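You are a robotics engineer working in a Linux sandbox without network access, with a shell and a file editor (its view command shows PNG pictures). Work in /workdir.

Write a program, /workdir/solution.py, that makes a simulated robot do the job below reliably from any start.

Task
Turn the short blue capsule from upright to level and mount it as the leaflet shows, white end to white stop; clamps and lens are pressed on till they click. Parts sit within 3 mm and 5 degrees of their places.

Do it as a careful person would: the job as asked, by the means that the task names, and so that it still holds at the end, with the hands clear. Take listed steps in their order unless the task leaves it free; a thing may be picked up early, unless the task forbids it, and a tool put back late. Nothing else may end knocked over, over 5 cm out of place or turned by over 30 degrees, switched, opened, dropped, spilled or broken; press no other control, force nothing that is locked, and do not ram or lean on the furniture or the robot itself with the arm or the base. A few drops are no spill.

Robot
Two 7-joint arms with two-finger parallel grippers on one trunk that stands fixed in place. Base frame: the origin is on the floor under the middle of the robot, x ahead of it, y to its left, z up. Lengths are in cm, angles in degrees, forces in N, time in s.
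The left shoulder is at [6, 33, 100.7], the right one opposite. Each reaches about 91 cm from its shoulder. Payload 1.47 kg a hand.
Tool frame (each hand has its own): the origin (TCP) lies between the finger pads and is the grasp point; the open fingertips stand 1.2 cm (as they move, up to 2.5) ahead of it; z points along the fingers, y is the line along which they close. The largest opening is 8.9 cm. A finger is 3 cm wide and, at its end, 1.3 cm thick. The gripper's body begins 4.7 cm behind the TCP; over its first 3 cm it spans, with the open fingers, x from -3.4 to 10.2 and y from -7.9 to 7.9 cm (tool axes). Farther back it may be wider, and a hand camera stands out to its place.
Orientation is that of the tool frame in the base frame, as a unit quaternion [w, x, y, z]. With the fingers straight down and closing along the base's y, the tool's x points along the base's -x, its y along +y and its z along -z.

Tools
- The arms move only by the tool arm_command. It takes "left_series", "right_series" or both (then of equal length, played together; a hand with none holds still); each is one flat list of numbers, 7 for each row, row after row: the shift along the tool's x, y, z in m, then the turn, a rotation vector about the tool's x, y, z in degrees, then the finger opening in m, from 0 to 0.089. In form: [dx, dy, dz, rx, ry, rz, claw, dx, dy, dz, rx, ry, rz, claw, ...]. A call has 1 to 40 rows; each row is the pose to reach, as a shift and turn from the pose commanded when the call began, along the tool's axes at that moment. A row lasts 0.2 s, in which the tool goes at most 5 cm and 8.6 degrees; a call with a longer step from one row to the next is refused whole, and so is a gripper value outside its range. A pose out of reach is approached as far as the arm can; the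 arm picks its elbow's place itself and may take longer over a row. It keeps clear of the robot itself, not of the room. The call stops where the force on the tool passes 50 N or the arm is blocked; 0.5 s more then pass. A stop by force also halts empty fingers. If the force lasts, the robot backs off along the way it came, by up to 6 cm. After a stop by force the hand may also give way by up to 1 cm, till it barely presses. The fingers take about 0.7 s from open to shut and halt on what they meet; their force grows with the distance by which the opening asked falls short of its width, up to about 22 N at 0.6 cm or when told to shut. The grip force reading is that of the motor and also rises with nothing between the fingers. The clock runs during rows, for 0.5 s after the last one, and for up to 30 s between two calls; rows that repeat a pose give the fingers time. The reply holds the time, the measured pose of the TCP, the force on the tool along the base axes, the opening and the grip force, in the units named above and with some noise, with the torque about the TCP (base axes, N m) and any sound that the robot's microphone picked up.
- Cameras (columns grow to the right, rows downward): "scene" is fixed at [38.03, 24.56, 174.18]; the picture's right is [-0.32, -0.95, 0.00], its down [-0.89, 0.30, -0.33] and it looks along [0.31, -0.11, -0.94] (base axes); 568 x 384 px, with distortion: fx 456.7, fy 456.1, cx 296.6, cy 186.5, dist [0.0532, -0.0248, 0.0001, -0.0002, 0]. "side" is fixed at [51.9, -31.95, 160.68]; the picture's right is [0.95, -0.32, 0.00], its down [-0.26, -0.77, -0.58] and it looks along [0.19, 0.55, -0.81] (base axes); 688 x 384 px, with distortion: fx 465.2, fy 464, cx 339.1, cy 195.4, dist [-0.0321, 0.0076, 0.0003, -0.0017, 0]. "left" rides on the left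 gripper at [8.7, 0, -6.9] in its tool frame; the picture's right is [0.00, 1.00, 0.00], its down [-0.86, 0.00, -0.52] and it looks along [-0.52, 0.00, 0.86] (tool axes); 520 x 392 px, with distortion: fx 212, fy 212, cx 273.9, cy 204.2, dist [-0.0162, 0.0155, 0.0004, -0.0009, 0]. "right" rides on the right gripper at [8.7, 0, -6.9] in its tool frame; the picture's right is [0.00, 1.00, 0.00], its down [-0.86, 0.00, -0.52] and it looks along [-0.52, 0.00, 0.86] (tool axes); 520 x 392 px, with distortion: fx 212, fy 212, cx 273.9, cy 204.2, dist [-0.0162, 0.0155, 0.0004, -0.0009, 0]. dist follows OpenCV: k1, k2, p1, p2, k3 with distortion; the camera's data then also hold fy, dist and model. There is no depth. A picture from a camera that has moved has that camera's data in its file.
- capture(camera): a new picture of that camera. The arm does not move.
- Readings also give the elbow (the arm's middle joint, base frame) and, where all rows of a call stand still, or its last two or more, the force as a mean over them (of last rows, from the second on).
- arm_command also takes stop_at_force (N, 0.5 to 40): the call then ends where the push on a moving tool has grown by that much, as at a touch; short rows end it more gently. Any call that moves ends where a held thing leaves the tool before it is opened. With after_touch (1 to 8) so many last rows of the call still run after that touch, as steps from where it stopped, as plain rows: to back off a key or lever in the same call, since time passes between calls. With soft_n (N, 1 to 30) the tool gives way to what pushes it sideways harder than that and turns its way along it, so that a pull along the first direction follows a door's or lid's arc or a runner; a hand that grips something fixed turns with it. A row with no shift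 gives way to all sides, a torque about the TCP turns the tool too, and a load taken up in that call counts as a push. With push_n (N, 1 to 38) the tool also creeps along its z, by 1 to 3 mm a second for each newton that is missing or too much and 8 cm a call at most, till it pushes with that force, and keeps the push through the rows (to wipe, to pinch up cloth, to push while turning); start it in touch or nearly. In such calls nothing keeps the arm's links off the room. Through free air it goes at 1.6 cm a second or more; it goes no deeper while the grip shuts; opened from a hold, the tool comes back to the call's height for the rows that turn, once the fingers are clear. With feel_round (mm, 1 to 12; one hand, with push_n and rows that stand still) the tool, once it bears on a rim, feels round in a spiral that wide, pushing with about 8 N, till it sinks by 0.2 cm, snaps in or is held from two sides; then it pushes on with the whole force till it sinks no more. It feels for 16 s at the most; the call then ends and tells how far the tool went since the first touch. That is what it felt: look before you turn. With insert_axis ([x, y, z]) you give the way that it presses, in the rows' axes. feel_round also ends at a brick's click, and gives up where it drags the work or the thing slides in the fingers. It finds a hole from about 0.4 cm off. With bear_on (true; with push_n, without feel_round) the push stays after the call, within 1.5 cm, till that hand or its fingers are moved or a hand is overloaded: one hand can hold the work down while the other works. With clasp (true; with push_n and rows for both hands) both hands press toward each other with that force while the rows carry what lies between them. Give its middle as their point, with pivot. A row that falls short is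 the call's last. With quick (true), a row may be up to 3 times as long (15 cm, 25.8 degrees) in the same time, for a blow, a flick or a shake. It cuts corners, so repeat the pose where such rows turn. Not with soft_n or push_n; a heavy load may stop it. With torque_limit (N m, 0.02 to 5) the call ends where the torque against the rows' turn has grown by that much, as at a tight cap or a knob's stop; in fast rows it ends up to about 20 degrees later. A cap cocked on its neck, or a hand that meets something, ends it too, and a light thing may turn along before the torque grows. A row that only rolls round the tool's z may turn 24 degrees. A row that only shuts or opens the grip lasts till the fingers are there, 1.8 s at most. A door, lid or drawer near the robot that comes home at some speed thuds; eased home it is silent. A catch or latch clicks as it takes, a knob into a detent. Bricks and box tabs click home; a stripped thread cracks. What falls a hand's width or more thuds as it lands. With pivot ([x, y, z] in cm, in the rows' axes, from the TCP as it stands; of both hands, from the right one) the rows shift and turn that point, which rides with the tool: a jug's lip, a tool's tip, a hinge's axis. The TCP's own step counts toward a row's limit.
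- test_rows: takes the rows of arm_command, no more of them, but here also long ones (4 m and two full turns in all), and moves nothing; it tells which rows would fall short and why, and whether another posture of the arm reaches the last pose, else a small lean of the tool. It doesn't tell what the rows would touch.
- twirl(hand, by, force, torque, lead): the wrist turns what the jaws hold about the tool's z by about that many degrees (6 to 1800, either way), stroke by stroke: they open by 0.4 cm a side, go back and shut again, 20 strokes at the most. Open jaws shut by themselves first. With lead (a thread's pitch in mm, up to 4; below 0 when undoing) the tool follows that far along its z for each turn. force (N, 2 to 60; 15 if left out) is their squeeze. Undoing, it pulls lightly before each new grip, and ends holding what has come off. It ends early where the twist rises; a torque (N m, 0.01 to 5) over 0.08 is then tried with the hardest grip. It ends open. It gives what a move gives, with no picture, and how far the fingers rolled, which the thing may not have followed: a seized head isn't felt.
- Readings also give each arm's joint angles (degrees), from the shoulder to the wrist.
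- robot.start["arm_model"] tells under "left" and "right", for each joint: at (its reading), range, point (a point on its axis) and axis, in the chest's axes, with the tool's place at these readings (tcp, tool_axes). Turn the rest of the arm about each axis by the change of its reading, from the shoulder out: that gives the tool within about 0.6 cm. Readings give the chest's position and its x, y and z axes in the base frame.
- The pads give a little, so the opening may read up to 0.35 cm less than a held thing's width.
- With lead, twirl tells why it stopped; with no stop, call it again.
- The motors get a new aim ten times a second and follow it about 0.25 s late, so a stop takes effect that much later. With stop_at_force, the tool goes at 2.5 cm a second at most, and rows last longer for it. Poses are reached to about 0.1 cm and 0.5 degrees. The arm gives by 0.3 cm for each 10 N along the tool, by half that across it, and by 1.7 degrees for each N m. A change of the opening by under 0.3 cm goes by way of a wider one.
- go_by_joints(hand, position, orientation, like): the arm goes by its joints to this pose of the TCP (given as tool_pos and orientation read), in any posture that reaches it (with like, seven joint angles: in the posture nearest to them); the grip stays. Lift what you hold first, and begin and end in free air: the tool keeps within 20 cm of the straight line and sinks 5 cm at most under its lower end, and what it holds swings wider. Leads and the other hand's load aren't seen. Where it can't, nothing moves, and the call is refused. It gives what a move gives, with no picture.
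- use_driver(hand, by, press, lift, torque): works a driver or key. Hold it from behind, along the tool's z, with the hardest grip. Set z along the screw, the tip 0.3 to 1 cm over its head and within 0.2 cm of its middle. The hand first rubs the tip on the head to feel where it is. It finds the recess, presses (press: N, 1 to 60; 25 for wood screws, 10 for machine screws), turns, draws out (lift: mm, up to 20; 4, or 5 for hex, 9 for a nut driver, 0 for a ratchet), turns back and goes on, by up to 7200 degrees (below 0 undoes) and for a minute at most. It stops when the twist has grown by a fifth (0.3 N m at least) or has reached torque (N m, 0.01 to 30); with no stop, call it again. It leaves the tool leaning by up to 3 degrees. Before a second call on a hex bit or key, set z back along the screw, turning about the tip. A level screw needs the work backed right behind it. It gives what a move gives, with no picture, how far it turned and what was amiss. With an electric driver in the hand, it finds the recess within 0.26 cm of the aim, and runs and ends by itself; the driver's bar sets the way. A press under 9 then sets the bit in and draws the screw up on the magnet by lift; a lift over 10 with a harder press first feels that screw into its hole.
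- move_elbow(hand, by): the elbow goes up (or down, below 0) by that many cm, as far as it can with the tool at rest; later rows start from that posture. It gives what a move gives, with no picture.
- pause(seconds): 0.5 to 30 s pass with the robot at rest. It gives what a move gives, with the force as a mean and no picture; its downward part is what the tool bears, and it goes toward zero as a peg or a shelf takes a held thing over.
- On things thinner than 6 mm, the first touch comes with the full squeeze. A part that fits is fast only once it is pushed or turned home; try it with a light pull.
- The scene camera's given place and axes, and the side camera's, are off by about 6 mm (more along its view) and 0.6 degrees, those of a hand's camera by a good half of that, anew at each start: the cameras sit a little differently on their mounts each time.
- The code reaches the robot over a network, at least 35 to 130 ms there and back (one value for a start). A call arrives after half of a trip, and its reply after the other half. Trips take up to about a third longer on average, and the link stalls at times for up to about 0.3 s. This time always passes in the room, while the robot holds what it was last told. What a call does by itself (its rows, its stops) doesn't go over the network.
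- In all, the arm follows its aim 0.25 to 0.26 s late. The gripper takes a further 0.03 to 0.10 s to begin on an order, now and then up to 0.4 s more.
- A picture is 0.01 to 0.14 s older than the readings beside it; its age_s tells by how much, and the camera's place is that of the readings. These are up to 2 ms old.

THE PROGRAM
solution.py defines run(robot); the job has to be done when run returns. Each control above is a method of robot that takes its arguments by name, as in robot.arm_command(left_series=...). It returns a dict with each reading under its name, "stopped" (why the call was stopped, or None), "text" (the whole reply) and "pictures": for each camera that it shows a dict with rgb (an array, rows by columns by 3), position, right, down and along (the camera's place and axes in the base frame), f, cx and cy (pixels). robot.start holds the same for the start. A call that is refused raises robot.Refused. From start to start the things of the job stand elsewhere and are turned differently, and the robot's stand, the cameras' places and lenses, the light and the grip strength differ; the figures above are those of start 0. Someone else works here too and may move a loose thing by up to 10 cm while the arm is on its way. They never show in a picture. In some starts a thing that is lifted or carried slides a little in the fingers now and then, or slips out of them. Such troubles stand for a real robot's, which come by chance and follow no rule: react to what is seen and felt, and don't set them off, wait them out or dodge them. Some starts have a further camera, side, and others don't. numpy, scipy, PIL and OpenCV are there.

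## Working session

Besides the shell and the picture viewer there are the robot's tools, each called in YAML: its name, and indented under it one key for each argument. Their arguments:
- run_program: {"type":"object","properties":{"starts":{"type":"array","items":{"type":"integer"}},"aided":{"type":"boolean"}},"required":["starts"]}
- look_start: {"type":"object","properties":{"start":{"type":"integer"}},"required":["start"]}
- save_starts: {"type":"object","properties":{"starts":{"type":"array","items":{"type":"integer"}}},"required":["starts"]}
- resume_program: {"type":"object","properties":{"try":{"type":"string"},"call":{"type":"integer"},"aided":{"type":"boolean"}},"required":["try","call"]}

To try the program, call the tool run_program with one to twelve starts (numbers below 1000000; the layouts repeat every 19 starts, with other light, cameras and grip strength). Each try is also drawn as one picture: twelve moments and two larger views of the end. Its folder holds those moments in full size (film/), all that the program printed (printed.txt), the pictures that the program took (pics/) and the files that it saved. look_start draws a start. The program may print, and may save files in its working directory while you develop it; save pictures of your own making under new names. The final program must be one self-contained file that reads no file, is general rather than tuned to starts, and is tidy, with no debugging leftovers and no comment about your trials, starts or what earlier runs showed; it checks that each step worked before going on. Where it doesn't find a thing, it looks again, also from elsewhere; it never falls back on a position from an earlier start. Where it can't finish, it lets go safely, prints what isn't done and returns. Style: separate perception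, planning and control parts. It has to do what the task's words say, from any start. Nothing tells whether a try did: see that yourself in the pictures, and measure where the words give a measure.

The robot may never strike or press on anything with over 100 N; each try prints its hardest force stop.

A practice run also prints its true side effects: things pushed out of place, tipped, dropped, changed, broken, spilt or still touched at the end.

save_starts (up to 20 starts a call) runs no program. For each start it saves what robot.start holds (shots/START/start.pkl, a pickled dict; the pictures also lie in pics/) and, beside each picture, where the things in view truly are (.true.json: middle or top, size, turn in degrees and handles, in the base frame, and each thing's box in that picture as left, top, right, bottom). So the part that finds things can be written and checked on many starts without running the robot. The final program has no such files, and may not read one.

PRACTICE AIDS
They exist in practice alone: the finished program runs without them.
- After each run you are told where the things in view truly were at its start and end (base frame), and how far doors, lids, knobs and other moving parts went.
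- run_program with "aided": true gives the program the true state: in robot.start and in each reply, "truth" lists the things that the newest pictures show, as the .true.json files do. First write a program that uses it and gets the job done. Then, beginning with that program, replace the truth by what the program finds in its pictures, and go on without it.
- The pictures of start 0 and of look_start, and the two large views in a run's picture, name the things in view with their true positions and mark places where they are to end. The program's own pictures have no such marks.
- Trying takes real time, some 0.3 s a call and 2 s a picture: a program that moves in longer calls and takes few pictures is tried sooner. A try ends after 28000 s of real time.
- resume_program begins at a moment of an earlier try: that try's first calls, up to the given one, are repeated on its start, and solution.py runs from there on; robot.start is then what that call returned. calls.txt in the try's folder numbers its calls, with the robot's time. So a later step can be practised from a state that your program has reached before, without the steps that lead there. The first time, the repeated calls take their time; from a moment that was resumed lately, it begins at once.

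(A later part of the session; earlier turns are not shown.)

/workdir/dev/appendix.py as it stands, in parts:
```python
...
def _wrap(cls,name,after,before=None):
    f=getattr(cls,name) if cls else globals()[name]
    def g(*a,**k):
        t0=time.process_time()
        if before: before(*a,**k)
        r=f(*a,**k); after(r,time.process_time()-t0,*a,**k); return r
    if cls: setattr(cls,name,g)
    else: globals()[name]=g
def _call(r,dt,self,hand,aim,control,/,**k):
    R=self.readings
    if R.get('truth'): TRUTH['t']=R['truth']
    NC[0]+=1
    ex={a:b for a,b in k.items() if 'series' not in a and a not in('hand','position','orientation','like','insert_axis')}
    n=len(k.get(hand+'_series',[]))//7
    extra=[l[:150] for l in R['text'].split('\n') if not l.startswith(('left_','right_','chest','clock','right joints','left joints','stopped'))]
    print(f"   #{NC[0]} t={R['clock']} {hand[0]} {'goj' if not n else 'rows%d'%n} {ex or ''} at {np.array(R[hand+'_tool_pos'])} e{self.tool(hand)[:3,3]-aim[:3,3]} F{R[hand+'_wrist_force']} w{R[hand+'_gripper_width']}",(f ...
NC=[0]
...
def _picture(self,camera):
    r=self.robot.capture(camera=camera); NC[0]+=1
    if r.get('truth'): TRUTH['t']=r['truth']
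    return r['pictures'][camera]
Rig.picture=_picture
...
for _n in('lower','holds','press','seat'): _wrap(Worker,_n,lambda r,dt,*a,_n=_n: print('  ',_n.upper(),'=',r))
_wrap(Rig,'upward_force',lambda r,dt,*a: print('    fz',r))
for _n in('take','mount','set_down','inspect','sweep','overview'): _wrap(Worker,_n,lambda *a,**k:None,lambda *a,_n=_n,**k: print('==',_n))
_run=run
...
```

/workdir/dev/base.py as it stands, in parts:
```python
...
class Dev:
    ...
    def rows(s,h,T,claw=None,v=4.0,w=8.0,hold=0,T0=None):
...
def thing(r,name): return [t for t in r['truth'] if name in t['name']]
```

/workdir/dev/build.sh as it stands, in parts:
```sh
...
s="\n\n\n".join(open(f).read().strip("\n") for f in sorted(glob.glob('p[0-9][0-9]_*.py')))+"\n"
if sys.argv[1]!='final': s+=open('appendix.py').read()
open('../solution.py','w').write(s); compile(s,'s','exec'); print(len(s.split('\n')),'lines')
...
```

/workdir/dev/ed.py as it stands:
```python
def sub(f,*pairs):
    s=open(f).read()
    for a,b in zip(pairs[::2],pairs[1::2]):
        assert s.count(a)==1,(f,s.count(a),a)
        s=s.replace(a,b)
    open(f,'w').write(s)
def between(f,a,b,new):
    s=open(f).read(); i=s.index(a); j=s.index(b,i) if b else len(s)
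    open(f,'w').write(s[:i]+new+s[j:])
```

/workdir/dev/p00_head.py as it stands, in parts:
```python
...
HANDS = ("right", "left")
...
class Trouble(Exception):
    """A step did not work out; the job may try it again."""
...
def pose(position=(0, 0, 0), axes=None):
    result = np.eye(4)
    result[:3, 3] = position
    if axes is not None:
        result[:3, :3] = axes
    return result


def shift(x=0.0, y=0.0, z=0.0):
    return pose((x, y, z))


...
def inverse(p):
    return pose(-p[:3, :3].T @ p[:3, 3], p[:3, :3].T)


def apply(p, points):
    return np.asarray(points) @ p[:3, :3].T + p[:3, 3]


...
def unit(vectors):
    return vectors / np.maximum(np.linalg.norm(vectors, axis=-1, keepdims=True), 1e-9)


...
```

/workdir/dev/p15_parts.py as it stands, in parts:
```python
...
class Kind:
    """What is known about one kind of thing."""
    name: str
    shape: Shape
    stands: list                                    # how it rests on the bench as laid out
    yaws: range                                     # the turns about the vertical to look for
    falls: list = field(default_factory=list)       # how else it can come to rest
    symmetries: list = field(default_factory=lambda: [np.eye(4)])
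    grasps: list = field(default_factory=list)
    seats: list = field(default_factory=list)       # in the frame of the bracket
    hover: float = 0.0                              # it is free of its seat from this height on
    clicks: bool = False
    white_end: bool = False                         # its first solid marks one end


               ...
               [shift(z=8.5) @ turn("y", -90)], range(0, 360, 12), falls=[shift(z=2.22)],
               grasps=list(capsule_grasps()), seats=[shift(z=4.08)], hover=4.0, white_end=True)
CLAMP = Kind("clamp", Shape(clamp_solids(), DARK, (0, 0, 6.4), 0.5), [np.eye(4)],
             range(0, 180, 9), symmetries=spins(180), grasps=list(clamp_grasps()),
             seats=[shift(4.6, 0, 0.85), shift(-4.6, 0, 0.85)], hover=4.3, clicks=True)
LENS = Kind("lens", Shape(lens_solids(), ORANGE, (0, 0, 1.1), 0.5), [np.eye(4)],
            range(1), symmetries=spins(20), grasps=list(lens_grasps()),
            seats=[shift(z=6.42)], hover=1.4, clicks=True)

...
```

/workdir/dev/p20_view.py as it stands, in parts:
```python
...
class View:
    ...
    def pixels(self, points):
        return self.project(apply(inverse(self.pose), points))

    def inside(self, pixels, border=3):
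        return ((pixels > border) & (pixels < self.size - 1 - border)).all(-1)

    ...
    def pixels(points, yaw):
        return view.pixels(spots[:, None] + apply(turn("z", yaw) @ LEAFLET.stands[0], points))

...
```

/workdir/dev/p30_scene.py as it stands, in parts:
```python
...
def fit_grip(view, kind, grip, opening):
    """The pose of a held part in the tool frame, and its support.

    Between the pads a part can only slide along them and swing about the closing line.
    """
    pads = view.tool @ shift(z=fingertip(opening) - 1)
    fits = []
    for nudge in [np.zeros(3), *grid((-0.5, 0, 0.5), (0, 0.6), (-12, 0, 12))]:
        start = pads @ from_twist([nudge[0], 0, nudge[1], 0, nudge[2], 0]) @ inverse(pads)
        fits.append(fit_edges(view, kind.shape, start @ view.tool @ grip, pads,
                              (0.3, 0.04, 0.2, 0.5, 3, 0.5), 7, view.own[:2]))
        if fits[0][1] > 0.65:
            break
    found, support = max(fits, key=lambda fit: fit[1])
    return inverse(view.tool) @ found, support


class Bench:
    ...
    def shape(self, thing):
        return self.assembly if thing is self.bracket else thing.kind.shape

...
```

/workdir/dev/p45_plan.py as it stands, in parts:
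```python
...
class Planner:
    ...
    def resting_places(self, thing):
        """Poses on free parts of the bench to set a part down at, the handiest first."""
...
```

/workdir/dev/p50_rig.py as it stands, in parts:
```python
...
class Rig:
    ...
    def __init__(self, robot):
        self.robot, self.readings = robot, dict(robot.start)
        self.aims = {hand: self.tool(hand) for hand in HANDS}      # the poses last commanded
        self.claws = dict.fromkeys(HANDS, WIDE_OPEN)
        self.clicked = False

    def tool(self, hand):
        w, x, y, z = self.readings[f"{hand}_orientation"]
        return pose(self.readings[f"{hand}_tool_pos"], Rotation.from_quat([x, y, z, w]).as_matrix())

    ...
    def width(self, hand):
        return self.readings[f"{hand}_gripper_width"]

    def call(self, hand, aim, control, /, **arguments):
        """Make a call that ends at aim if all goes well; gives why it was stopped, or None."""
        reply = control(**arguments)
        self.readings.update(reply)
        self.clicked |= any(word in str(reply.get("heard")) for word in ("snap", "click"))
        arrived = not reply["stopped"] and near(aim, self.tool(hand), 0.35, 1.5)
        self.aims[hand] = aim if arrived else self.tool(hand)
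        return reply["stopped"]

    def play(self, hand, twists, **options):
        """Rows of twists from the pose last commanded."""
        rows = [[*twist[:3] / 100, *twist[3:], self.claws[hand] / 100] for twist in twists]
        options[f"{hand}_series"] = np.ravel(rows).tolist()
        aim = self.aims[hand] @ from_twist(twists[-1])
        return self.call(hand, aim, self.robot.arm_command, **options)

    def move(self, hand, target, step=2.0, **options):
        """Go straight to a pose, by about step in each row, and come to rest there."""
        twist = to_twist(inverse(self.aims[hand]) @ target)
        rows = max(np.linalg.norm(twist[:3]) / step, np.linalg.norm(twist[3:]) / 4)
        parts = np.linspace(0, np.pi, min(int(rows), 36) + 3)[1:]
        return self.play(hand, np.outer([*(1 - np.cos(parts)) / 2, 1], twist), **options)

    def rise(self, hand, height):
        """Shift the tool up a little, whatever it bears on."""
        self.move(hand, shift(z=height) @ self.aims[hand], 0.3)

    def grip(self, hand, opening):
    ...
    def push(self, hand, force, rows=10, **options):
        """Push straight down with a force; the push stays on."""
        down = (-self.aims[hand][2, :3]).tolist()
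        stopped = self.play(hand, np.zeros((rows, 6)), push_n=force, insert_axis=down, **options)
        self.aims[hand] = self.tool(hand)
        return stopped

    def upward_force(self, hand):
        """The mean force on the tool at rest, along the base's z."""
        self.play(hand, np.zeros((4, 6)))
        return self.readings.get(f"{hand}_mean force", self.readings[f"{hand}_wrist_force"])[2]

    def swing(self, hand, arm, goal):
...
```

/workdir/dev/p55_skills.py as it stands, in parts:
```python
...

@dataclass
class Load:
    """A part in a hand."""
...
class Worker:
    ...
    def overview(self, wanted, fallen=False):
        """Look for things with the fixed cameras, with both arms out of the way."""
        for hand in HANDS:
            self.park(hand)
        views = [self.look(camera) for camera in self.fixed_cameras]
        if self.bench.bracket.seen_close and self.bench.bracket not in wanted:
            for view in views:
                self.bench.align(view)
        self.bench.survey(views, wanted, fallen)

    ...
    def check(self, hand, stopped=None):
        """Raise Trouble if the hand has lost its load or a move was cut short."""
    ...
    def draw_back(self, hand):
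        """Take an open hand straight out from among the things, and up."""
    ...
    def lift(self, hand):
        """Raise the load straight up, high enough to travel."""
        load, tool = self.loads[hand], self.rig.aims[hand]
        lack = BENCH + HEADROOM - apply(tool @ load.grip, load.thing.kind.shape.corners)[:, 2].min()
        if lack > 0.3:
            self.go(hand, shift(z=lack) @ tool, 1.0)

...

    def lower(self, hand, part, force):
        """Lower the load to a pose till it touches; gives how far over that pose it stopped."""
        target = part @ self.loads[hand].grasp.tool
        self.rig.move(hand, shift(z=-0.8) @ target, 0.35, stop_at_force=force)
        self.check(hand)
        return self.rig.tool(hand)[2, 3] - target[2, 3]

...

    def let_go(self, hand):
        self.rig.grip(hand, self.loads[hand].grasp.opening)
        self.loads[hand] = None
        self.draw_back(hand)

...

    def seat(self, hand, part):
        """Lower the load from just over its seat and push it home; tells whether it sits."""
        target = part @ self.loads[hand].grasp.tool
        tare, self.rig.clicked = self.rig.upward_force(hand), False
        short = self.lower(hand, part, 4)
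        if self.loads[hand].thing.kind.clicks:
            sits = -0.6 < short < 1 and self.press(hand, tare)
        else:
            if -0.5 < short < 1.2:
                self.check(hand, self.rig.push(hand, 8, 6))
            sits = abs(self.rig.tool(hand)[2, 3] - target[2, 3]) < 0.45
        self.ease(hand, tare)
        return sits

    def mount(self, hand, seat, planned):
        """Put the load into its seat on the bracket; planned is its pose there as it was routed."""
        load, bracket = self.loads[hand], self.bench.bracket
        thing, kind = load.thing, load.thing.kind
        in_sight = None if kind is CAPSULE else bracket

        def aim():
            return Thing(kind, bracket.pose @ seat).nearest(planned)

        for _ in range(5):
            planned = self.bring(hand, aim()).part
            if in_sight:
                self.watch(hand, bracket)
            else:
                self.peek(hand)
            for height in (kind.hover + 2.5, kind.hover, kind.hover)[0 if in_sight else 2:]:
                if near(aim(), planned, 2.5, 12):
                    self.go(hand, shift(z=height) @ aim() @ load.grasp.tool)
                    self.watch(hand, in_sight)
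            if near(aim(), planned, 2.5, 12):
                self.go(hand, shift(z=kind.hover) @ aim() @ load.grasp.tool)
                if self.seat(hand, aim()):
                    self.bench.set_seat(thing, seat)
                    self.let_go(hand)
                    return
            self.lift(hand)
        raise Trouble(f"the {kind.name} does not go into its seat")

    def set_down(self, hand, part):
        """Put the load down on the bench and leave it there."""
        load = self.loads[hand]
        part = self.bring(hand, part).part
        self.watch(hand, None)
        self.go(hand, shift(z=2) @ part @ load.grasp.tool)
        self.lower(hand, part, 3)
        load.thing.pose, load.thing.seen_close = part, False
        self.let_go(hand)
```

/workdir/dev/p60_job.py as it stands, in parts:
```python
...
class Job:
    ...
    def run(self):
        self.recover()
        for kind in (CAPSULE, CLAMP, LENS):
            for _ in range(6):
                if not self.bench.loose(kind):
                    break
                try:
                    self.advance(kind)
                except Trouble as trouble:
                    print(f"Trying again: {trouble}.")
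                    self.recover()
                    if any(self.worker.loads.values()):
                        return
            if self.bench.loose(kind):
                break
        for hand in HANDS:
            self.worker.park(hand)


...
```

```bash
cd /workdir/dev; export OMP_NUM_THREADS=1 OPENBLAS_NUM_THREADS=1; cat > e.py <<'E'
exec(open('ed.py').read())
sub('p50_rig.py','''        self.clicked = False

''','''        self.force = np.zeros(3)    # on the tool that was last commanded
        self.clicked = False

''','''        self.clicked |= any''','''        self.force = np.array(reply.get(f"{hand}_mean force", reply[f"{hand}_wrist_force"]), float)
        self.clicked |= any''',
'''    def move(self, hand, target, step=2.0, **options):
        """Go straight to a pose, by about step in each row, and come to rest there."""''','''    def move(self, hand, target, step=2.0, rest=1, **options):
        """Go straight to a pose, by about step in each row, and rest there for some rows."""''',
'min(int(rows), 36) + 3)[1:]','min(int(rows), 33) + 3)[1:]',
'[*(1 - np.cos(parts)) / 2, 1], twist)','[*(1 - np.cos(parts)) / 2] + [1] * rest, twist)',
'''        """Shift the tool up a little, whatever it bears on."""
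        self.move(hand, shift(z=height) @ self.aims[hand], 0.3)
''','''        """Shift the tool up a little, whatever it bears on, and read the force there."""
        self.move(hand, shift(z=height) @ self.aims[hand], 0.3, rest=4)
''','''    def upward_force(self, hand):
        """The mean force on the tool at rest, along the base's z."""
        self.play(hand, np.zeros((4, 6)))
        return self.readings.get(f"{hand}_mean force", self.readings[f"{hand}_wrist_force"])[2]
''','''    def feel(self, hand):
        """The mean force on the tool at rest."""
        self.play(hand, np.zeros((4, 6)))
        return self.force
''')
sub('p15_parts.py','''    clicks: bool = False
''','''    entry: float = 0.0                              # and in its guides below this one
    touch: float = 4.0                              # the force to feel for the seat with
    clicks: bool = False
''','hover=4.0, white_end','hover=4.0, entry=0.6, white_end','hover=4.3, clicks','hover=4.3, entry=0.8, clicks','hover=1.4, clicks','hover=1.4, entry=0.3, touch=2.0, clicks')
between('p55_skills.py','    def lower(','    def let_go(','''    def lower(self, hand, target, force):
        """Lower the tool to a pose till its load touches; gives how far over it that was."""
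        self.rig.move(hand, shift(z=-0.8) @ target, force / 12, stop_at_force=force)
        self.check(hand)
        return self.rig.tool(hand)[2, 3] - target[2, 3]

    def ease(self, hand, tare):
        """Take the push or pull off the load."""
        for _ in range(4):
            force = (self.rig.force - tare)[2]
            if abs(force) < 2:
                break
            self.rig.rise(hand, force / 25)

    def holds(self, hand, tare):
        """Whether the load stays where it is under a light pull; if not, it ends a little up."""
        start = self.rig.tool(hand)[2, 3]
        self.ease(hand, tare)
        for _ in range(5):
            self.rig.rise(hand, 0.22)
            if (self.rig.force - tare)[2] < -2.6:
                self.rig.move(hand, shift(z=start - self.rig.aims[hand][2, 3]) @ self.rig.aims[hand])
                return True
            if self.rig.tool(hand)[2, 3] > start + 0.55:
                break
        return False

    def press(self, hand, target, tare):
        """Press a load that is in its guides home; tells whether it sits."""
        kind = self.loads[hand].thing.kind
        for force in (kind.touch + 3, kind.touch * 2 + 5) if kind.clicks else (7,):
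            if not self.rig.clicked:
                self.check(hand, self.rig.push(hand, force, 8))
        if kind.clicks:
            return self.holds(hand, tare)
        return abs(self.rig.tool(hand)[2, 3] - target[2, 3]) < 0.5

    def seat(self, hand, target):
        """Feel the load into its seat from just over it; tells whether it sits.

        A lead-in pushes the load toward the seat; on a flat rim, spots round about are tried.
        """
        kind = self.loads[hand].thing.kind
        tare, self.rig.clicked = self.rig.feel(hand), False
        spots, aim, pressed = iter(FEELING_PATTERN), target, 0
        for _ in FEELING_PATTERN:
            short = self.lower(hand, aim, kind.touch)
            if short > kind.entry and kind is not LENS and not self.rig.clicked:
                self.check(hand, self.rig.push(hand, kind.touch, 5))
                short = self.rig.tool(hand)[2, 3] - target[2, 3]
            aside, here = (self.rig.force - tare) * (1, 1, 0), self.rig.tool(hand)
            if self.rig.clicked or -0.65 < short <= kind.entry:
                if self.press(hand, target, tare):
                    self.ease(hand, tare)
                    return True
                pressed += 1
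            if short <= -0.65 or pressed > 1:
                break
            if np.linalg.norm(aside) > 1.8 and kind is not LENS:
                off = (here[:3, 3] - target[:3, 3]) * (1, 1, 0) + 0.15 * unit(aside)
                aim = target = pose(off) @ target
            else:
                aim = pose((*next(spots), 0)) @ target
            height = max(short, kind.entry) + 0.7
            self.rig.move(hand, shift(z=height - short) @ here, 0.3)
            self.rig.move(hand, shift(z=height) @ aim, 0.3)
        return False

''')
between('p55_skills.py','    def seat(self, hand, part):','    def mount(','')
sub('p55_skills.py','if self.seat(hand, aim()):','if self.seat(hand, aim() @ load.grasp.tool):','self.lower(hand, part, 3)','self.lower(hand, part @ load.grasp.tool, 3)',
'''@dataclass
class Load:''','''FEELING_PATTERN = [(0, 0)] + [(r * np.cos(a), r * np.sin(a)) for r, count in ((0.17, 6), (0.33, 9))
                              for a in np.arange(count) * 2.4]


@dataclass
class Load:''','for _ in range(5):\n            planned','for _ in range(3):\n            planned')
sub('p30_scene.py','''    Between the pads a part can only slide along them and swing about the closing line.
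''','''    Between the pads a part can only slide along them and swing about the closing line.
    It is taken to lie as before unless the picture shows it elsewhere.
''','''    return inverse(view.tool) @ found, support
''','''    before, after = (view.pixels(apply(p, kind.shape.skin)) for p in (view.tool @ grip, found))
    moved = np.linalg.norm(after - before, axis=1)[view.inside(before)].mean() > 0.8
    return inverse(view.tool) @ found if moved else grip, support
''')
sub('p60_job.py','''        for hand in HANDS:
            if self.worker.loads[hand] is None:
                self.worker.draw_back(hand)
''','''        """Get both hands empty and clear of the things."""
        for hand in HANDS:
            if self.worker.loads[hand]:
                self.worker.put_aside(hand)
            else:
                self.worker.draw_back(hand)
''','''                    if any(self.worker.loads.values()):
                        return
''','')
s=open('p55_skills.py').read()
s+='''
    def put_aside(self, hand):
        """Set the load down on any free spot that the hand reaches."""
        load = self.loads[hand]
        self.lift(hand)
        obstacles = self.planner.obstacles(hand)
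        for spot in self.planner.resting_places(load.thing):
            stop = self.planner.stop(hand, load.thing.kind, load.grasp, spot, obstacles)
            if stop and stop.cost < 3:
                return self.set_down(hand, spot)
        raise Trouble(f"there is no place to put the {load.thing.kind.name} down")
'''
open('p55_skills.py','w').write(s)
sub('appendix.py',"_wrap(Rig,'upward_force',lambda r,dt,*a: print('    fz',r))\n","","F{R[hand+'_wrist_force']}","F{self.force}",
"""    if R.get('truth'): TRUTH['t']=R['truth']
""","""    if R.get('truth'): note(R['truth'],self)
""","    if r.get('truth'): TRUTH['t']=r['truth']\n","    if r.get('truth'): note(r['truth'],self)\n",
"NC=[0]\n","""NC=[0]; KNOWN={}
def note(truth,rig):
    TRUTH['t']=truth
    for t in truth:
        n=t['name'].split()[-1]; c=np.array(t['centre']); key=n
        if n=='clamp':
            ks=[k for k in('clamp0','clamp1') if k in KNOWN]; key=min(ks,key=lambda k:np.linalg.norm(KNOWN[k][0]-c),default='clamp0')
            if len(ks)==1 and np.linalg.norm(KNOWN[key][0]-c)>3: key='clamp1'
        held=any(rig.claws[h]==0 and rig.width(h)>1 and np.linalg.norm(rig.tool(h)[:3,3]-c)<6 for h in HANDS)
        if key in KNOWN and not held and (np.linalg.norm(KNOWN[key][0]-c)>0.7 or abs(KNOWN[key][1]-t['tilt'])>10):
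            print('EVENT',key,KNOWN[key],'->',c,t['tilt'],t['yaw'],'tcp dist %.1f'%min(np.linalg.norm(rig.tool(h)[:3,3]-KNOWN[key][0]) for h in HANDS))
        KNOWN[key]=(c,t['tilt'],t['yaw'])
""")
E
python e.py; ./build.sh
```

```text
1824 lines
```

run_program:
  starts: [0,2,3,5,6,7,8,9,10,11,12,13]
  aided: true

```text
start 0: the program ran to its end; ended at 253 s after 157 calls; force stops 0; side effects: none; picture: runs/023_start0/film.png
truly, at the start (base frame, cm): capsule bracket middle [71.2, 9.4, 76.6], turned 128.0 degrees; short blue capsule middle [60.4, -7.0, 82.5], turned -173.0 degrees; black strap clamp middle [66.9, 38.8, 77.5], turned -77.0 degrees; black strap clamp middle [63.8, 25.6, 77.5], turned -88.0 degrees; orange lens middle [68.0, 46.0, 75.1], turned -35.0 degrees
truly, at the end (base frame, cm): capsule bracket middle [71.1, 9.3, 76.6], turned 127.0 degrees; short blue capsule middle [71.2, 9.3, 78.5], turned 127.0 degrees; black strap clamp middle [68.3, 13.0, 78.4], turned 127.0 degrees; black strap clamp middle [73.9, 5.7, 78.4], turned 127.0 degrees; orange lens middle [71.2, 9.3, 81.5], turned -72.0 degrees
0.    0.12] 0.77 ERR [-0.01 -0.14  0.    0.    0.    0.49] tilt0
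   #139 t=224.1 l rows3  at [70.72  9.72 85.17] e[-0.01  0.01  0.06] F[ 0.8 -0.3  0.5] w2.19   
  look 33 left 0.0s 
    grip lens d [ 0. -0.  0.  0.  0.  0.] 0.93 ERR [ 0.07  0.05 -0.12 -0.14  0.06  0.  ] tilt2 0.1s
    refine bracket [71.09  9.34 74.  ] d [ 0.04  0.13  0.   -0.02] 0.76 ERR [ 0.03 -0.01  0.    0.    0.    0.47] tilt0
   #141 t=226.0 l rows3  at [70.65  9.81 85.04] e[ 0.05  0.15 -0.07] F[0.5 0.3 0. ] w2.19   
   #142 t=227.3 l rows4  at [70.65  9.82 85.04] e[ 0.05  0.16 -0.07] F[-0.12 -0.07 -0.03] w2.19   
   #143 t=229.8 l rows16 {'stop_at_force': 2.0} at [70.57  9.67 84.08] e[-0.03  0.01  1.17] F[-0.7  0.   0.2] w2.19  stopped in row 10 (left hand): the force on the tool changed by as much as was asked; the commanded pose now l 
   LOWER = 0.36735157033021437
   #144 t=231.3 l rows5  at [70.64  9.68 84.64] e[ 0.07  0.01 -0.14] F[0.3 0.9 0.1] w2.19   
   #145 t=232.5 l rows3  at [70.63  9.68 84.62] e[ 0.03  0.02 -0.16] F[-0.7  0.3 -0.5] w2.19   
   #146 t=234.9 l rows14 {'stop_at_force': 2.0} at [70.7   9.63 83.75] e[ 0.1  -0.03  0.84] F[-0.9  0.1  0.7] w2.19  stopped in row 9 (left hand): the force on the tool changed by as much as was asked; the commanded pose now li 
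   LOWER = 0.03735157033021608
   #147 t=237.1 l rows8 {'push_n': 5.0} at [70.71  9.71 83.57] e[ 0.01  0.08 -0.18] F[-1.67  0.62  3.95] w2.19   ['heard: snap']
   #148 t=238.8 l rows6  at [70.71  9.7  83.57] e[ 0.   -0.01 -0.16] F[-0.29  0.    2.66] w2.19   
   #149 t=240.6 l rows6  at [70.66  9.7  83.63] e[-0.05 -0.01 -0.21] F[ 1.08 -0.27  2.52] w2.19   
   #150 t=242.3 l rows6  at [70.65  9.72 83.64] e[-0.06  0.01 -0.3 ] F[0.15 0.   0.92] w2.19   
   #151 t=244.1 l rows6  at [70.76  9.68 83.6 ] e[ 0.05 -0.03 -0.56] F[-0.7   0.27 -2.72] w2.19   
   #152 t=245.2 l rows3  at [70.78  9.68 83.6 ] e[ 0.02 -0.    0.03] F[-0.9  0.3 -3.8] w2.19   
   HOLDS = True
   PRESS = True
   #153 t=247.0 l rows6  at [70.79  9.69 83.58] e[0.03 0.01 0.16] F[-0.99  0.38 -1.6 ] w2.19   
   SEAT = True
   #154 t=248.0 l rows1  at [70.73  9.72 83.72] e[-0.03  0.04  0.3 ] F[-0.08  0.14 -0.31] w4.59   
   #155 t=250.4 l rows9  at [69.52 10.38 89.5 ] e[-0.22  0.07  0.2 ] F[ 0.5 -0.2  0.6] w4.59   
   #156 t=251.8 l goj  at [ 59.89  44.93 100.94] e[-0.06  0.08  0.07] F[0.9 0.2 0.7] w4.59 q[-8 10 -5 99  3 65 -8]  
   #157 t=253.4 l goj  at [ 34.38  61.32 107.34] e[ 0.01 -0.03  0.01] F[0.4 0.2 0.3] w4.59 q[-42 -15  -2 115   0  80   0]

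start 2: the program ran to its end; ended at 245 s after 146 calls; force stops 0; side effects: none; picture: runs/023_start2/film.png
truly, at the start (base frame, cm): capsule bracket middle [63.2, 2.2, 76.6], turned 81.0 degrees; short blue capsule middle [61.8, -14.0, 82.5], turned -166.0 degrees; black strap clamp middle [62.7, 36.5, 77.5], turned -85.0 degrees; black strap clamp middle [56.4, 29.6, 77.5], turned -95.0 degrees; orange lens middle [60.6, 21.7, 75.1], turned -4.0 degrees
truly, at the end (base frame, cm): capsule bracket middle [63.3, 2.1, 76.6], turned 80.0 degrees; short blue capsule middle [63.3, 2.1, 78.5], turned 80.0 degrees; black strap clamp middle [62.5, -2.4, 78.4], turned 80.0 degrees; black strap clamp middle [64.1, 6.7, 78.4], turned -99.0 degrees; orange lens middle [63.3, 2.1, 81.5], turned 106.0 degrees
 (array([64.1,  6.7, 78.4]), 0, -99.0) -> [62.5 -2.4 78.4] 0 80.0 tcp dist 7.9
EVENT clamp1 (array([62.5, -2.4, 78.4]), 0, 80.0) -> [64.1  6.7 78.4] 0 -99.0 tcp dist 7.9
   #139 t=230.7 l rows4  at [63.22  2.14 84.84] e[-0.04 -0.04  0.05] F[-0.04  0.24  0.11] w2.15   
EVENT clamp1 (array([64.1,  6.7, 78.4]), 0, -99.0) -> [62.5 -2.4 78.4] 0 80.0 tcp dist 6.8
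EVENT clamp1 (array([62.5, -2.4, 78.4]), 0, 80.0) -> [64.1  6.7 78.4] 0 -99.0 tcp dist 6.8
   #140 t=233.4 l rows16 {'stop_at_force': 2.0} at [63.34  2.14 83.4 ] e[ 0.08 -0.04  0.81] F[ 0.6  0.2 -1. ] w2.15  stopped in row 11 (left hand): the force on the tool changed by as much as was asked; the commanded pose now l ['heard: snap']
   LOWER = 0.006633183651189256
EVENT clamp1 (array([64.1,  6.7, 78.4]), 0, -99.0) -> [62.5 -2.4 78.4] 0 80.0 tcp dist 6.9
EVENT clamp1 (array([62.5, -2.4, 78.4]), 0, 80.0) -> [64.1  6.7 78.4] 0 -99.0 tcp dist 6.9
   #141 t=235.2 l rows6  at [63.28  2.2  83.5 ] e[-0.06  0.06 -0.12] F[ 0.26  0.   -3.55] w2.15   
EVENT clamp1 (array([64.1,  6.7, 78.4]), 0, -99.0) -> [62.5 -2.4 78.4] 0 80.0 tcp dist 6.7
EVENT clamp1 (array([62.5, -2.4, 78.4]), 0, 80.0) -> [64.1  6.7 78.4] 0 -99.0 tcp dist 6.9
   #142 t=236.4 l rows3  at [63.42  2.22 83.4 ] e[0.08 0.08 0.  ] F[0.7 1.  0.6] w2.15   
   HOLDS = True
   PRESS = True
   SEAT = True
EVENT clamp1 (array([64.1,  6.7, 78.4]), 0, -99.0) -> [62.5 -2.4 78.4] 0 80.0 tcp dist 6.8
EVENT clamp1 (array([62.5, -2.4, 78.4]), 0, 80.0) -> [64.1  6.7 78.4] 0 -99.0 tcp dist 6.8
   #143 t=237.6 l rows1  at [63.17  2.18 83.36] e[-0.17  0.04 -0.04] F[ 0.28 -0.01 -0.1 ] w4.57   
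EVENT clamp1 (array([64.1,  6.7, 78.4]), 0, -99.0) -> [62.5 -2.4 78.4] 0 80.0 tcp dist 12.1
EVENT clamp1 (array([62.5, -2.4, 78.4]), 0, 80.0) -> [64.1  6.7 78.4] 0 -99.0 tcp dist 12.1
   #144 t=240.0 l rows9  at [63.34  2.21 89.58] e[0.   0.12 0.18] F[ 0.5  0.2 -0.6] w4.57   
EVENT clamp1 (array([64.1,  6.7, 78.4]), 0, -99.0) -> [62.5 -2.4 78.4] 0 80.0 tcp dist 41.5
EVENT clamp1 (array([62.5, -2.4, 78.4]), 0, 80.0) -> [64.1  6.7 78.4] 0 -99.0 tcp dist 49.1
   #145 t=242.7 l goj  at [ 59.64  40.83 101.55] e[ 0.06 -0.11  0.02] F[ 0.9 -0.1  0.5] w4.57 q[-6 13 -3 93  1 74 54]  
EVENT clamp1 (array([64.1,  6.7, 78.4]), 0, -99.0) -> [62.5 -2.4 78.4] 0 80.0 tcp dist 68.6
EVENT clamp1 (array([62.5, -2.4, 78.4]), 0, 80.0) -> [64.1  6.7 78.4] 0 -99.0 tcp dist 71.5
   #146 t=245.3 l goj  at [ 34.64  61.42 107.35] e[ 0.13  0.02 -0.05] F[ 0.5 -0.6 -0.7] w4.57 q[-44 -15  -1 115   0  80   0]

start 3: the program ran to its end; ended at 357 s after 203 calls; force stops 0; side effects: none; picture: runs/023_start3/film.png
truly, at the start (base frame, cm): capsule bracket middle [71.6, -10.0, 76.6], turned 31.0 degrees; short blue capsule middle [55.1, -27.5, 82.5], turned 178.0 degrees; black strap clamp middle [67.7, 31.4, 77.5], turned -112.0 degrees; black strap clamp middle [62.0, 15.3, 77.5], turned -49.0 degrees; orange lens middle [71.7, 4.1, 75.1], turned -178.0 degrees
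truly, at the end (base frame, cm): capsule bracket middle [71.7, -9.9, 76.6], turned 32.0 degrees; short blue capsule middle [71.7, -9.9, 78.5], turned -148.0 degrees; black strap clamp middle [67.8, -12.4, 78.4], turned -148.0 degrees; black strap clamp middle [75.6, -7.5, 78.4], turned -148.0 degrees; orange lens middle [71.7, -9.9, 81.5], turned -171.0 degrees
.     0.   179.69] tilt0
   #185 t=327.0 r rows4  at [ 71.06 -10.31  84.94] e[-0.07 -0.02  0.06] F[ 0.4  0.2 -0.5] w2.21   
  look 39 right 0.0s 
    grip lens d [0. 0. 0. 0. 0. 0.] 0.86 ERR [-0.04 -0.02  0.08 -0.01  0.03  0.  ] tilt0 0.1s
    refine bracket [71.7  -9.95 74.  ] d [-0.    0.01  0.    0.04] 0.67 ERR [ -0.02  -0.04   0.     0.     0.   179.73] tilt0
   #187 t=328.9 r rows3  at [ 71.06 -10.3   84.94] e[-0.07 -0.    0.06] F[-0.4 -0.6 -0.6] w2.21   
  look 40 right 0.0s 
    grip lens d [0. 0. 0. 0. 0. 0.] 0.89 ERR [-0.05 -0.03  0.08 -0.01  0.03  0.  ] tilt0 0.1s
    refine bracket [71.7  -9.94 74.  ] d [-0.   -0.01  0.   -0.  ] 0.67 ERR [ -0.02  -0.03   0.     0.     0.   179.73] tilt0
   #189 t=330.8 r rows3  at [ 71.06 -10.3   84.94] e[-0.07 -0.01  0.06] F[ 0.6 -0.7  1. ] w2.21   
   #190 t=332.2 r rows4  at [ 71.05 -10.3   84.94] e[-0.08 -0.01  0.06] F[-0.12  0.17 -0.08] w2.21   
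   #191 t=334.9 r rows16 {'stop_at_force': 2.0} at [ 71.07 -10.3   83.71] e[-0.06 -0.01  1.03] F[ 0.2  0.3 -0.3] w2.21  stopped in row 10 (right hand): the force on the tool changed by as much as was asked; the commanded pose now  
   LOWER = 0.2299867051984137
   #192 t=337.1 r rows8 {'push_n': 5.0} at [ 71.25 -10.23  83.53] e[ 0.18  0.07 -0.18] F[-0.4  -0.59  3.93] w2.21   ['heard: snap']
   #193 t=338.9 r rows6  at [ 71.25 -10.22  83.53] e[ 0.    0.01 -0.16] F[ 0.75 -0.43  3.59] w2.21   
   #194 t=340.7 r rows6  at [ 71.21 -10.26  83.53] e[-0.04 -0.03 -0.31] F[0.97 0.67 2.2 ] w2.21   
   #195 t=342.5 r rows6  at [ 71.08 -10.39  83.4 ] e[-0.17 -0.16 -0.53] F[ 1.69 -0.46  1.15] w2.21   
   #196 t=344.4 r rows6  at [ 70.96 -10.26  83.54] e[-0.12  0.13 -0.08] F[ 1.21  0.11 -2.52] w2.21   
   #197 t=346.2 r rows6  at [ 71.08 -10.25  83.67] e[ 0.    0.14 -0.17] F[-0.15  0.11 -6.36] w2.21   
   #198 t=347.4 r rows3  at [ 71.2  -10.24  83.55] e[0.12 0.15 0.02] F[ 0.1  0.6 -3.8] w2.21   
   HOLDS = True
   PRESS = True
   #199 t=349.2 r rows6  at [ 71.13 -10.21  83.48] e[0.05 0.18 0.1 ] F[ 0.37  0.08 -0.28] w2.21   
   SEAT = True
   #200 t=350.4 r rows1  at [ 71.15 -10.17  83.43] e[0.07 0.22 0.05] F[ 0.15 -0.19  0.21] w4.53   
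   #201 t=352.8 r rows9  at [ 70.13 -10.85  89.24] e[-0.1   0.08 -0.06] F[-0.2  0.5  0.8] w4.53   
   #202 t=354.4 r goj  at [ 60.1  -45.46 101.14] e[-0.04 -0.14  0.  ] F[ 0.2 -0.6 -0.4] w4.53 q[-10  11  -4  97   2  67  -8]  
   #203 t=356.6 r goj  at [ 34.46 -61.33 107.38] e[0.11 0.08 0.  ] F[-0.4 -0.1 -0.4] w4.53 q[-43 -15  -2 115   0  80   0]

start 5: the program ran to its end; ended at 322 s after 177 calls; force stops 0; side effects: none; picture: runs/023_start5/film.png
truly, at the start (base frame, cm): capsule bracket middle [61.0, -2.2, 76.6], turned -99.0 degrees; short blue capsule middle [70.4, -23.1, 82.5], turned -159.0 degrees; black strap clamp middle [74.4, 27.5, 77.5], turned -71.0 degrees; black strap clamp middle [66.2, 16.3, 77.5], turned -62.0 degrees; orange lens middle [73.7, -7.0, 75.1], turned 7.0 degrees
truly, at the end (base frame, cm): capsule bracket middle [61.0, -2.2, 76.6], turned -99.0 degrees; short blue capsule middle [63.2, -26.8, 76.6], turned 21.0 degrees; black strap clamp middle [74.4, 27.5, 77.5], turned -71.0 degrees; black strap clamp middle [66.2, 16.3, 77.5], turned -62.0 degrees; orange lens middle [73.7, -7.0, 75.1], turned 7.0 degrees
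 q[ -23    0    8  106   20   69 -124]  
   #162 t=295.3 r rows3  at [ 56.69 -38.34 106.06] e[0.02 0.03 0.02] F[0.07 0.   0.01] w8.91   
  look 42 right 0.0s 
    detect capsule 0.73 [ 56.9 -29.1  82.5] ERR [ -6.71   0.11   6.3   46.72  80.93 -46.72] tilt0 0.5s
== inspect
   #164 t=298.6 r goj  at [ 55.16 -36.24 103.87] e[ 0.02 -0.02  0.06] F[ 0.4 -0.7  0.1] w8.91 q[-22  -7  11 118  23  59 -40]  
   #165 t=301.2 r goj  at [ 52.79 -34.55 101.52] e[-0.11  0.03  0.06] F[-0.5  0.3 -0.2] w8.91 q[-12 -14   3 130  24  48  43]  
   #166 t=303.6 r goj  at [ 50.15 -33.35  98.91] e[ 0.04 -0.    0.05] F[-0.1 -0.4  0.3] w8.91 q[ -6 -21   0 143  26  38 127]  
   #167 t=304.8 r rows3  at [ 50.15 -33.34  98.91] e[0.04 0.01 0.05] F[ 0.29 -0.04  0.08] w8.91   
  look 43 right 0.0s 
    detect capsule 0.71 [ 57.1 -29.4  82.5] ERR [  -6.63   -0.24    6.3  -113.14  -25.6  -113.14] tilt0 0.5s
    detect capsule 0.71 [ 57.1 -29.4  82.5] ERR [  -6.63   -0.24    6.3  -113.14  -25.6  -113.14] tilt0 0.6s
    refine capsule [ 57.07 -29.28  82.5 ] d [ 0.   -0.1   0.07 -0.  ] 0.37 ERR [  -6.61   -0.12    6.3  -114.43  -23.65 -114.43] tilt0
   #169 t=307.6 r goj  at [ 51.41 -35.04  98.91] e[0.03 0.02 0.05] F[0.  1.7 0. ] w8.91 q[ -7 -14  -4 135  30  47 106]  
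   #170 t=308.8 r rows3  at [ 51.4  -35.01  98.94] e[0.02 0.05 0.08] F[ 0.05  0.13 -0.17] w8.91   
  look 44 right 0.0s 
    detect capsule 0.53 [ 57.95 -30.4   82.5 ] ERR [  -6.19   -1.48    6.3  -110.4   -29.58 -110.4 ] tilt0 0.4s
    detect capsule 0.53 [ 57.95 -30.4   82.5 ] ERR [  -6.19   -1.48    6.3  -110.4   -29.58 -110.4 ] tilt0 0.6s
   #172 t=313.0 r goj  at [ 49.93 -29.94  97.29] e[-0.05 -0.07  0.04] F[ 0.4 -0.2  0.4] w8.91 q[  8 -14  -4 135  -1  46   0]  
   #173 t=315.9 r goj  at [ 50.57 -24.59  98.93] e[-0.06  0.    0.07] F[ 0.5 -0.5 -0.3] w8.91 q[  20  -14    0  135  -32   47 -106]  
   #174 t=317.1 r rows3  at [ 50.58 -24.61  98.93] e[-0.05 -0.02  0.07] F[0.11 0.   0.15] w8.91   
  look 45 right 0.0s 
    detect capsule 0.39 [ 56.1 -28.1  82.5] ERR [  -7.09    1.33    6.3  -127.28   -0.   -127.28] tilt0 0.5s
    detect capsule 0.39 [ 56.1 -28.1  82.5] ERR [  -7.09    1.33    6.3  -127.28   -0.   -127.28] tilt0 0.6s
Trying again: the capsule does not show from close by.
   #176 t=320.5 r goj  at [ 46.78 -47.6  102.72] e[ 0.02 -0.02  0.01] F[-0.4  0.4  0.5] w8.91 q[-11 -14  -2 125 -16  64 -52]  
   #177 t=322.3 r goj  at [ 34.45 -61.48 107.25] e[-0.03 -0.03 -0.08] F[0.8 0.1 0.2] w8.91 q[-44 -15  -1 115   0  80   1]

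start 6: the program ran to its end; ended at 384 s after 215 calls; force stops 0; side effects: none; picture: runs/023_start6/film.png
truly, at the start (base frame, cm): capsule bracket middle [69.3, -3.4, 76.6], turned 71.0 degrees; short blue capsule middle [75.9, -22.7, 82.5], turned -170.0 degrees; black strap clamp middle [58.3, 28.0, 77.5], turned -122.0 degrees; black strap clamp middle [73.6, 19.1, 77.5], turned -78.0 degrees; orange lens middle [69.4, 34.3, 75.1], turned 104.0 degrees
truly, at the end (base frame, cm): capsule bracket middle [69.3, -3.3, 76.6], turned 71.0 degrees; short blue capsule middle [69.3, -3.2, 78.5], turned 71.0 degrees; black strap clamp middle [67.8, -7.6, 78.4], turned -109.0 degrees; black strap clamp middle [70.8, 1.1, 78.4], turned -108.0 degrees; orange lens middle [69.3, -3.2, 81.5], turned 80.0 degrees
]  
   #199 t=361.0 l rows3  at [68.66 -2.85 88.02] e[-0.08  0.12  0.05] F[ 0.04  0.05 -0.17] w2.19   
  look 46 left 0.0s 
    grip lens d [-0. -0.  0.  0.  0.  0.] 0.93 ERR [-0.02 -0.05  0.07  0.06 -0.12  0.  ] tilt1 0.0s
    refine bracket [69.29 -3.18 74.  ] d [ 0.09  0.07  0.   -0.27] 0.73 ERR [0.11 0.04 0.   0.   0.   0.24] tilt0
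   #201 t=362.8 l rows3  at [68.73 -2.96 87.19] e[ 0.03 -0.1  -0.28] F[-0.7  0.2 -0.4] w2.19   
  look 47 left 0.0s 
    grip lens d [-0. -0.  0.  0.  0.  0.] 0.93 ERR [-0.18  0.1  -0.16  0.06 -0.12  0.  ] tilt1 0.1s
    refine bracket [69.35 -3.39 74.  ] d [-0.18 -0.12  0.    0.  ] 0.74 ERR [-0.07 -0.08  0.    0.    0.    0.25] tilt0
   #203 t=365.0 l rows4  at [68.78 -3.21 84.97] e[ 0.02 -0.14  0.  ] F[ 0.  -0.3  0.2] w2.19   
  look 48 left 0.0s 
    grip lens d [-0. -0.  0.  0.  0.  0.] 0.82 ERR [-0.12  0.08  0.02  0.06 -0.12  0.  ] tilt1 0.1s
    refine bracket [69.35 -3.34 74.  ] d [ 0.05  0.02  0.   -0.01] 0.67 ERR [-0.02 -0.06  0.    0.    0.    0.24] tilt0
   #205 t=366.9 l rows3  at [68.81 -3.02 84.83] e[ 0.06  0.   -0.14] F[-0.5  0.3  0.1] w2.19   
  look 49 left 0.0s 
    grip lens d [-0. -0.  0.  0.  0.  0.] 0.75 ERR [-0.1  -0.01 -0.12  0.06 -0.12  0.  ] tilt1 0.0s
    refine bracket [69.34 -3.26 74.  ] d [ 0.08  0.03  0.   -0.01] 0.67 ERR [ 0.05 -0.03  0.    0.    0.    0.23] tilt0
   #207 t=368.8 l rows3  at [68.72 -2.88 84.93] e[-0.03  0.06 -0.04] F[ 0.8  0.2 -0.6] w2.19   
   #208 t=370.2 l rows4  at [68.72 -2.89 84.92] e[-0.03  0.05 -0.05] F[-0.12 -0.14  0.12] w2.19   
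   #209 t=373.1 l rows16 {'stop_at_force': 2.0} at [68.79 -2.91 83.64] e[0.04 0.03 0.87] F[-0.8 -0.2 -0.4] w2.19  stopped in row 11 (left hand): the force on the tool changed by as much as was asked; the commanded pose now l ['heard: snap']
   LOWER = 0.07223212065068196
   #210 t=374.9 l rows6  at [68.66 -2.9  83.6 ] e[-0.13  0.01 -0.26] F[ 0.54 -0.39 -5.12] w2.19   
   #211 t=376.1 l rows3  at [68.71 -2.93 83.58] e[-0.08 -0.02 -0.06] F[ 0.9  0.3 -1.8] w2.19   
   HOLDS = True
   PRESS = True
   SEAT = True
   #212 t=377.2 l rows1  at [68.66 -2.95 83.62] e[-0.13 -0.04 -0.02] F[-0.04 -0.19 -0.4 ] w4.57   
   #213 t=379.6 l rows9  at [67.7  -2.5  89.58] e[-0.11 -0.14  0.05] F[-1.3  0.   0. ] w4.57   
   #214 t=381.9 l goj  at [ 62.93  40.47 101.9 ] e[-0.07 -0.1   0.03] F[ 0.5 -0.6  0.3] w4.57 q[-5 15 -3 91  0 69  1]  
   #215 t=384.2 l goj  at [ 34.49  61.26 107.33] e[ 0.14 -0.12 -0.01] F[-0.7  0.   0.5] w4.57 q[-44 -15  -1 115   0  80   0]

start 7: the program ran to its end; ended at 266 s after 155 calls; force stops 0; side effects: none; picture: runs/023_start7/film.png
truly, at the start (base frame, cm): capsule bracket middle [68.5, 2.1, 76.6], turned -85.0 degrees; short blue capsule middle [62.4, -23.1, 82.5], turned -162.0 degrees; black strap clamp middle [59.2, 31.8, 77.5], turned -105.0 degrees; black strap clamp middle [65.9, 17.2, 77.5], turned -87.0 degrees; orange lens middle [55.0, -7.6, 75.1], turned -177.0 degrees
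truly, at the end (base frame, cm): capsule bracket middle [68.3, 2.1, 76.6], turned -85.0 degrees; short blue capsule middle [68.4, 2.1, 78.5], turned -85.0 degrees; black strap clamp middle [68.7, -2.5, 78.4], turned -85.0 degrees; black strap clamp middle [67.9, 6.6, 78.4], turned 95.0 degrees; orange lens middle [68.4, 2.1, 81.5], turned 167.0 degrees
8.4]), 0, -85.0) -> [67.9  6.7 78.4] 0 95.0 tcp dist 7.5
   #147 t=252.9 l rows6  at [67.98  2.89 83.54] e[-0.1   0.01 -0.33] F[ 1.26 -0.6   2.52] w2.17   
EVENT clamp1 (array([67.9,  6.7, 78.4]), 0, 95.0) -> [68.8 -2.5 78.4] 0 -85.0 tcp dist 6.4
EVENT clamp1 (array([68.8, -2.5, 78.4]), 0, -85.0) -> [67.9  6.7 78.4] 0 95.0 tcp dist 7.5
   #148 t=254.6 l rows6  at [67.97  2.9  83.55] e[-0.11  0.02 -0.42] F[ 0.74 -0.19 -0.84] w2.17   
EVENT clamp1 (array([67.9,  6.7, 78.4]), 0, 95.0) -> [68.7 -2.5 78.4] 0 -85.0 tcp dist 6.5
EVENT clamp1 (array([68.7, -2.5, 78.4]), 0, -85.0) -> [67.9  6.6 78.4] 0 95.0 tcp dist 7.4
   #149 t=256.4 l rows6  at [67.84  2.74 83.59] e[-0.13 -0.16 -0.18] F[ 0.51  1.19 -4.37] w2.17   
EVENT clamp1 (array([67.9,  6.6, 78.4]), 0, 95.0) -> [68.7 -2.5 78.4] 0 -85.0 tcp dist 6.6
EVENT clamp1 (array([68.7, -2.5, 78.4]), 0, -85.0) -> [67.9  6.6 78.4] 0 95.0 tcp dist 7.4
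   #150 t=257.5 l rows3  at [68.06  2.69 83.68] e[ 0.09 -0.21  0.13] F[-1.3  0.  -2.6] w2.17   
   HOLDS = True
   PRESS = True
EVENT clamp1 (array([67.9,  6.6, 78.4]), 0, 95.0) -> [68.7 -2.5 78.4] 0 -85.0 tcp dist 6.3
EVENT clamp1 (array([68.7, -2.5, 78.4]), 0, -85.0) -> [67.9  6.6 78.4] 0 95.0 tcp dist 7.3
   #151 t=259.2 l rows6  at [67.99  2.75 83.39] e[ 0.02 -0.15 -0.06] F[-0.94 -0.76  0.51] w2.17   
   SEAT = True
EVENT clamp1 (array([67.9,  6.6, 78.4]), 0, 95.0) -> [68.7 -2.5 78.4] 0 -85.0 tcp dist 6.3
EVENT clamp1 (array([68.7, -2.5, 78.4]), 0, -85.0) -> [67.9  6.6 78.4] 0 95.0 tcp dist 7.3
   #152 t=260.3 l rows1  at [68.01  2.74 83.38] e[ 0.04 -0.16 -0.07] F[-0.15 -0.25  0.34] w4.6   
EVENT clamp1 (array([67.9,  6.6, 78.4]), 0, 95.0) -> [68.7 -2.5 78.4] 0 -85.0 tcp dist 11.3
EVENT clamp1 (array([68.7, -2.5, 78.4]), 0, -85.0) -> [67.9  6.6 78.4] 0 95.0 tcp dist 12.6
   #153 t=262.6 l rows9  at [67.63  3.65 89.34] e[ 0.11 -0.19 -0.02] F[0.3 0.1 0.4] w4.6   
EVENT clamp1 (array([67.9,  6.6, 78.4]), 0, 95.0) -> [68.7 -2.5 78.4] 0 -85.0 tcp dist 42.8
EVENT clamp1 (array([68.7, -2.5, 78.4]), 0, -85.0) -> [67.9  6.6 78.4] 0 95.0 tcp dist 50.7
   #154 t=264.2 l goj  at [ 60.96  42.15 101.23] e[-0.1   0.11 -0.07] F[-0.8 -0.2 -0.5] w4.6 q[ -8  13  -3  95   5  69 -23]  
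EVENT clamp1 (array([67.9,  6.6, 78.4]), 0, 95.0) -> [68.7 -2.5 78.4] 0 -85.0 tcp dist 70.3
EVENT clamp1 (array([68.7, -2.5, 78.4]), 0, -85.0) -> [67.9  6.6 78.4] 0 95.0 tcp dist 73.9
   #155 t=266.3 l goj  at [ 34.59  61.37 107.22] e[ 0.18 -0.05 -0.02] F[-0.1  0.5 -0.7] w4.6 q[-43 -15  -1 115  -1  80   1]

start 8: the program ran to its end; ended at 371 s after 210 calls; force stops 0; side effects: none; picture: runs/023_start8/film.png
truly, at the start (base frame, cm): capsule bracket middle [73.7, -14.5, 76.6], turned 170.0 degrees; short blue capsule middle [74.1, -33.8, 82.5], turned 159.0 degrees; black strap clamp middle [71.8, 27.2, 77.5], turned -61.0 degrees; black strap clamp middle [79.8, 3.3, 77.5], turned -69.0 degrees; orange lens middle [74.7, 12.7, 75.1], turned -70.0 degrees
truly, at the end (base frame, cm): capsule bracket middle [73.5, -14.4, 76.6], turned 170.0 degrees; short blue capsule middle [73.6, -14.4, 78.5], turned 170.0 degrees; black strap clamp middle [69.0, -13.6, 78.4], turned -10.0 degrees; black strap clamp middle [78.0, -15.2, 78.4], turned -10.0 degrees; orange lens middle [73.6, -14.4, 81.5], turned -129.0 degrees
[-0.28  0.69  2.54] w2.17   
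EVENT clamp0 (array([ 78. , -15.2,  78.4]), 0, -10.0) -> [ 68.9 -13.6  78.4] 0 -10.0 tcp dist 7.4
EVENT clamp0 (array([ 68.9, -13.6,  78.4]), 0, -10.0) -> [ 78.  -15.2  78.4] 0 -10.0 tcp dist 6.6
   #202 t=358.1 r rows6  at [ 72.82 -14.49  83.61] e[ 0.01  0.   -0.27] F[-0.19 -0.01  2.37] w2.17   
EVENT clamp0 (array([ 78. , -15.2,  78.4]), 0, -10.0) -> [ 68.9 -13.6  78.4] 0 -10.0 tcp dist 7.4
EVENT clamp0 (array([ 68.9, -13.6,  78.4]), 0, -10.0) -> [ 78.  -15.2  78.4] 0 -10.0 tcp dist 6.6
   #203 t=360.0 r rows6  at [ 72.81 -14.49  83.61] e[ 0.    0.   -0.37] F[0.32 0.1  0.68] w2.17   
EVENT clamp0 (array([ 78. , -15.2,  78.4]), 0, -10.0) -> [ 68.9 -13.6  78.4] 0 -10.0 tcp dist 7.5
EVENT clamp0 (array([ 68.9, -13.6,  78.4]), 0, -10.0) -> [ 78.  -15.2  78.4] 0 -10.0 tcp dist 6.6
   #204 t=361.8 r rows6  at [ 72.71 -14.61  83.68] e[-0.1  -0.12 -0.15] F[ 0.04  0.24 -3.73] w2.17   
EVENT clamp0 (array([ 78. , -15.2,  78.4]), 0, -10.0) -> [ 69.  -13.6  78.4] 0 -10.0 tcp dist 7.3
EVENT clamp0 (array([ 69. , -13.6,  78.4]), 0, -10.0) -> [ 78.  -15.2  78.4] 0 -10.0 tcp dist 6.5
   #205 t=363.1 r rows3  at [ 72.89 -14.52  83.57] e[ 0.08 -0.03 -0.03] F[-0.9  0.2 -1.6] w2.17   
   HOLDS = True
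   PRESS = True
   SEAT = True
EVENT clamp0 (array([ 78. , -15.2,  78.4]), 0, -10.0) -> [ 69.  -13.6  78.4] 0 -10.0 tcp dist 7.3
EVENT clamp0 (array([ 69. , -13.6,  78.4]), 0, -10.0) -> [ 78.  -15.2  78.4] 0 -10.0 tcp dist 6.5
   #206 t=364.2 r rows1  at [ 72.9  -14.52  83.55] e[ 0.09 -0.03 -0.05] F[-0.02  0.03  0.12] w4.6   
EVENT clamp0 (array([ 78. , -15.2,  78.4]), 0, -10.0) -> [ 69.  -13.6  78.4] 0 -10.0 tcp dist 12.7
EVENT clamp0 (array([ 69. , -13.6,  78.4]), 0, -10.0) -> [ 78.  -15.2  78.4] 0 -10.0 tcp dist 11.3
   #207 t=366.6 r rows8  at [ 71.55 -14.75  89.34] e[-0.15 -0.09 -0.15] F[ 0.1 -0.4 -0.1] w4.6   
EVENT clamp0 (array([ 78. , -15.2,  78.4]), 0, -10.0) -> [ 69.  -13.6  78.4] 0 -10.0 tcp dist 43.1
EVENT clamp0 (array([ 69. , -13.6,  78.4]), 0, -10.0) -> [ 78.  -15.2  78.4] 0 -10.0 tcp dist 41.5
   #208 t=368.8 r goj  at [ 60.03 -47.14 101.17] e[0.17 0.05 0.07] F[ 0.   0.4 -0.3] w4.6 q[-12  11  -3  97   0  66   3]  
EVENT clamp0 (array([ 78. , -15.2,  78.4]), 0, -10.0) -> [ 69.  -13.6  78.4] 0 -10.0 tcp dist 69.7
EVENT clamp0 (array([ 69. , -13.6,  78.4]), 0, -10.0) -> [ 78.  -15.2  78.4] 0 -10.0 tcp dist 65.6
   #209 t=371.0 r goj  at [ 34.4  -61.25 107.32] e[-0.03  0.12 -0.07] F[-0.1 -0.5  0.2] w4.6 q[-43 -15  -1 115   0  80   0]

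start 9: the program ran to its end; ended at 270 s after 151 calls; force stops 0; side effects: none; picture: runs/023_start9/film.png
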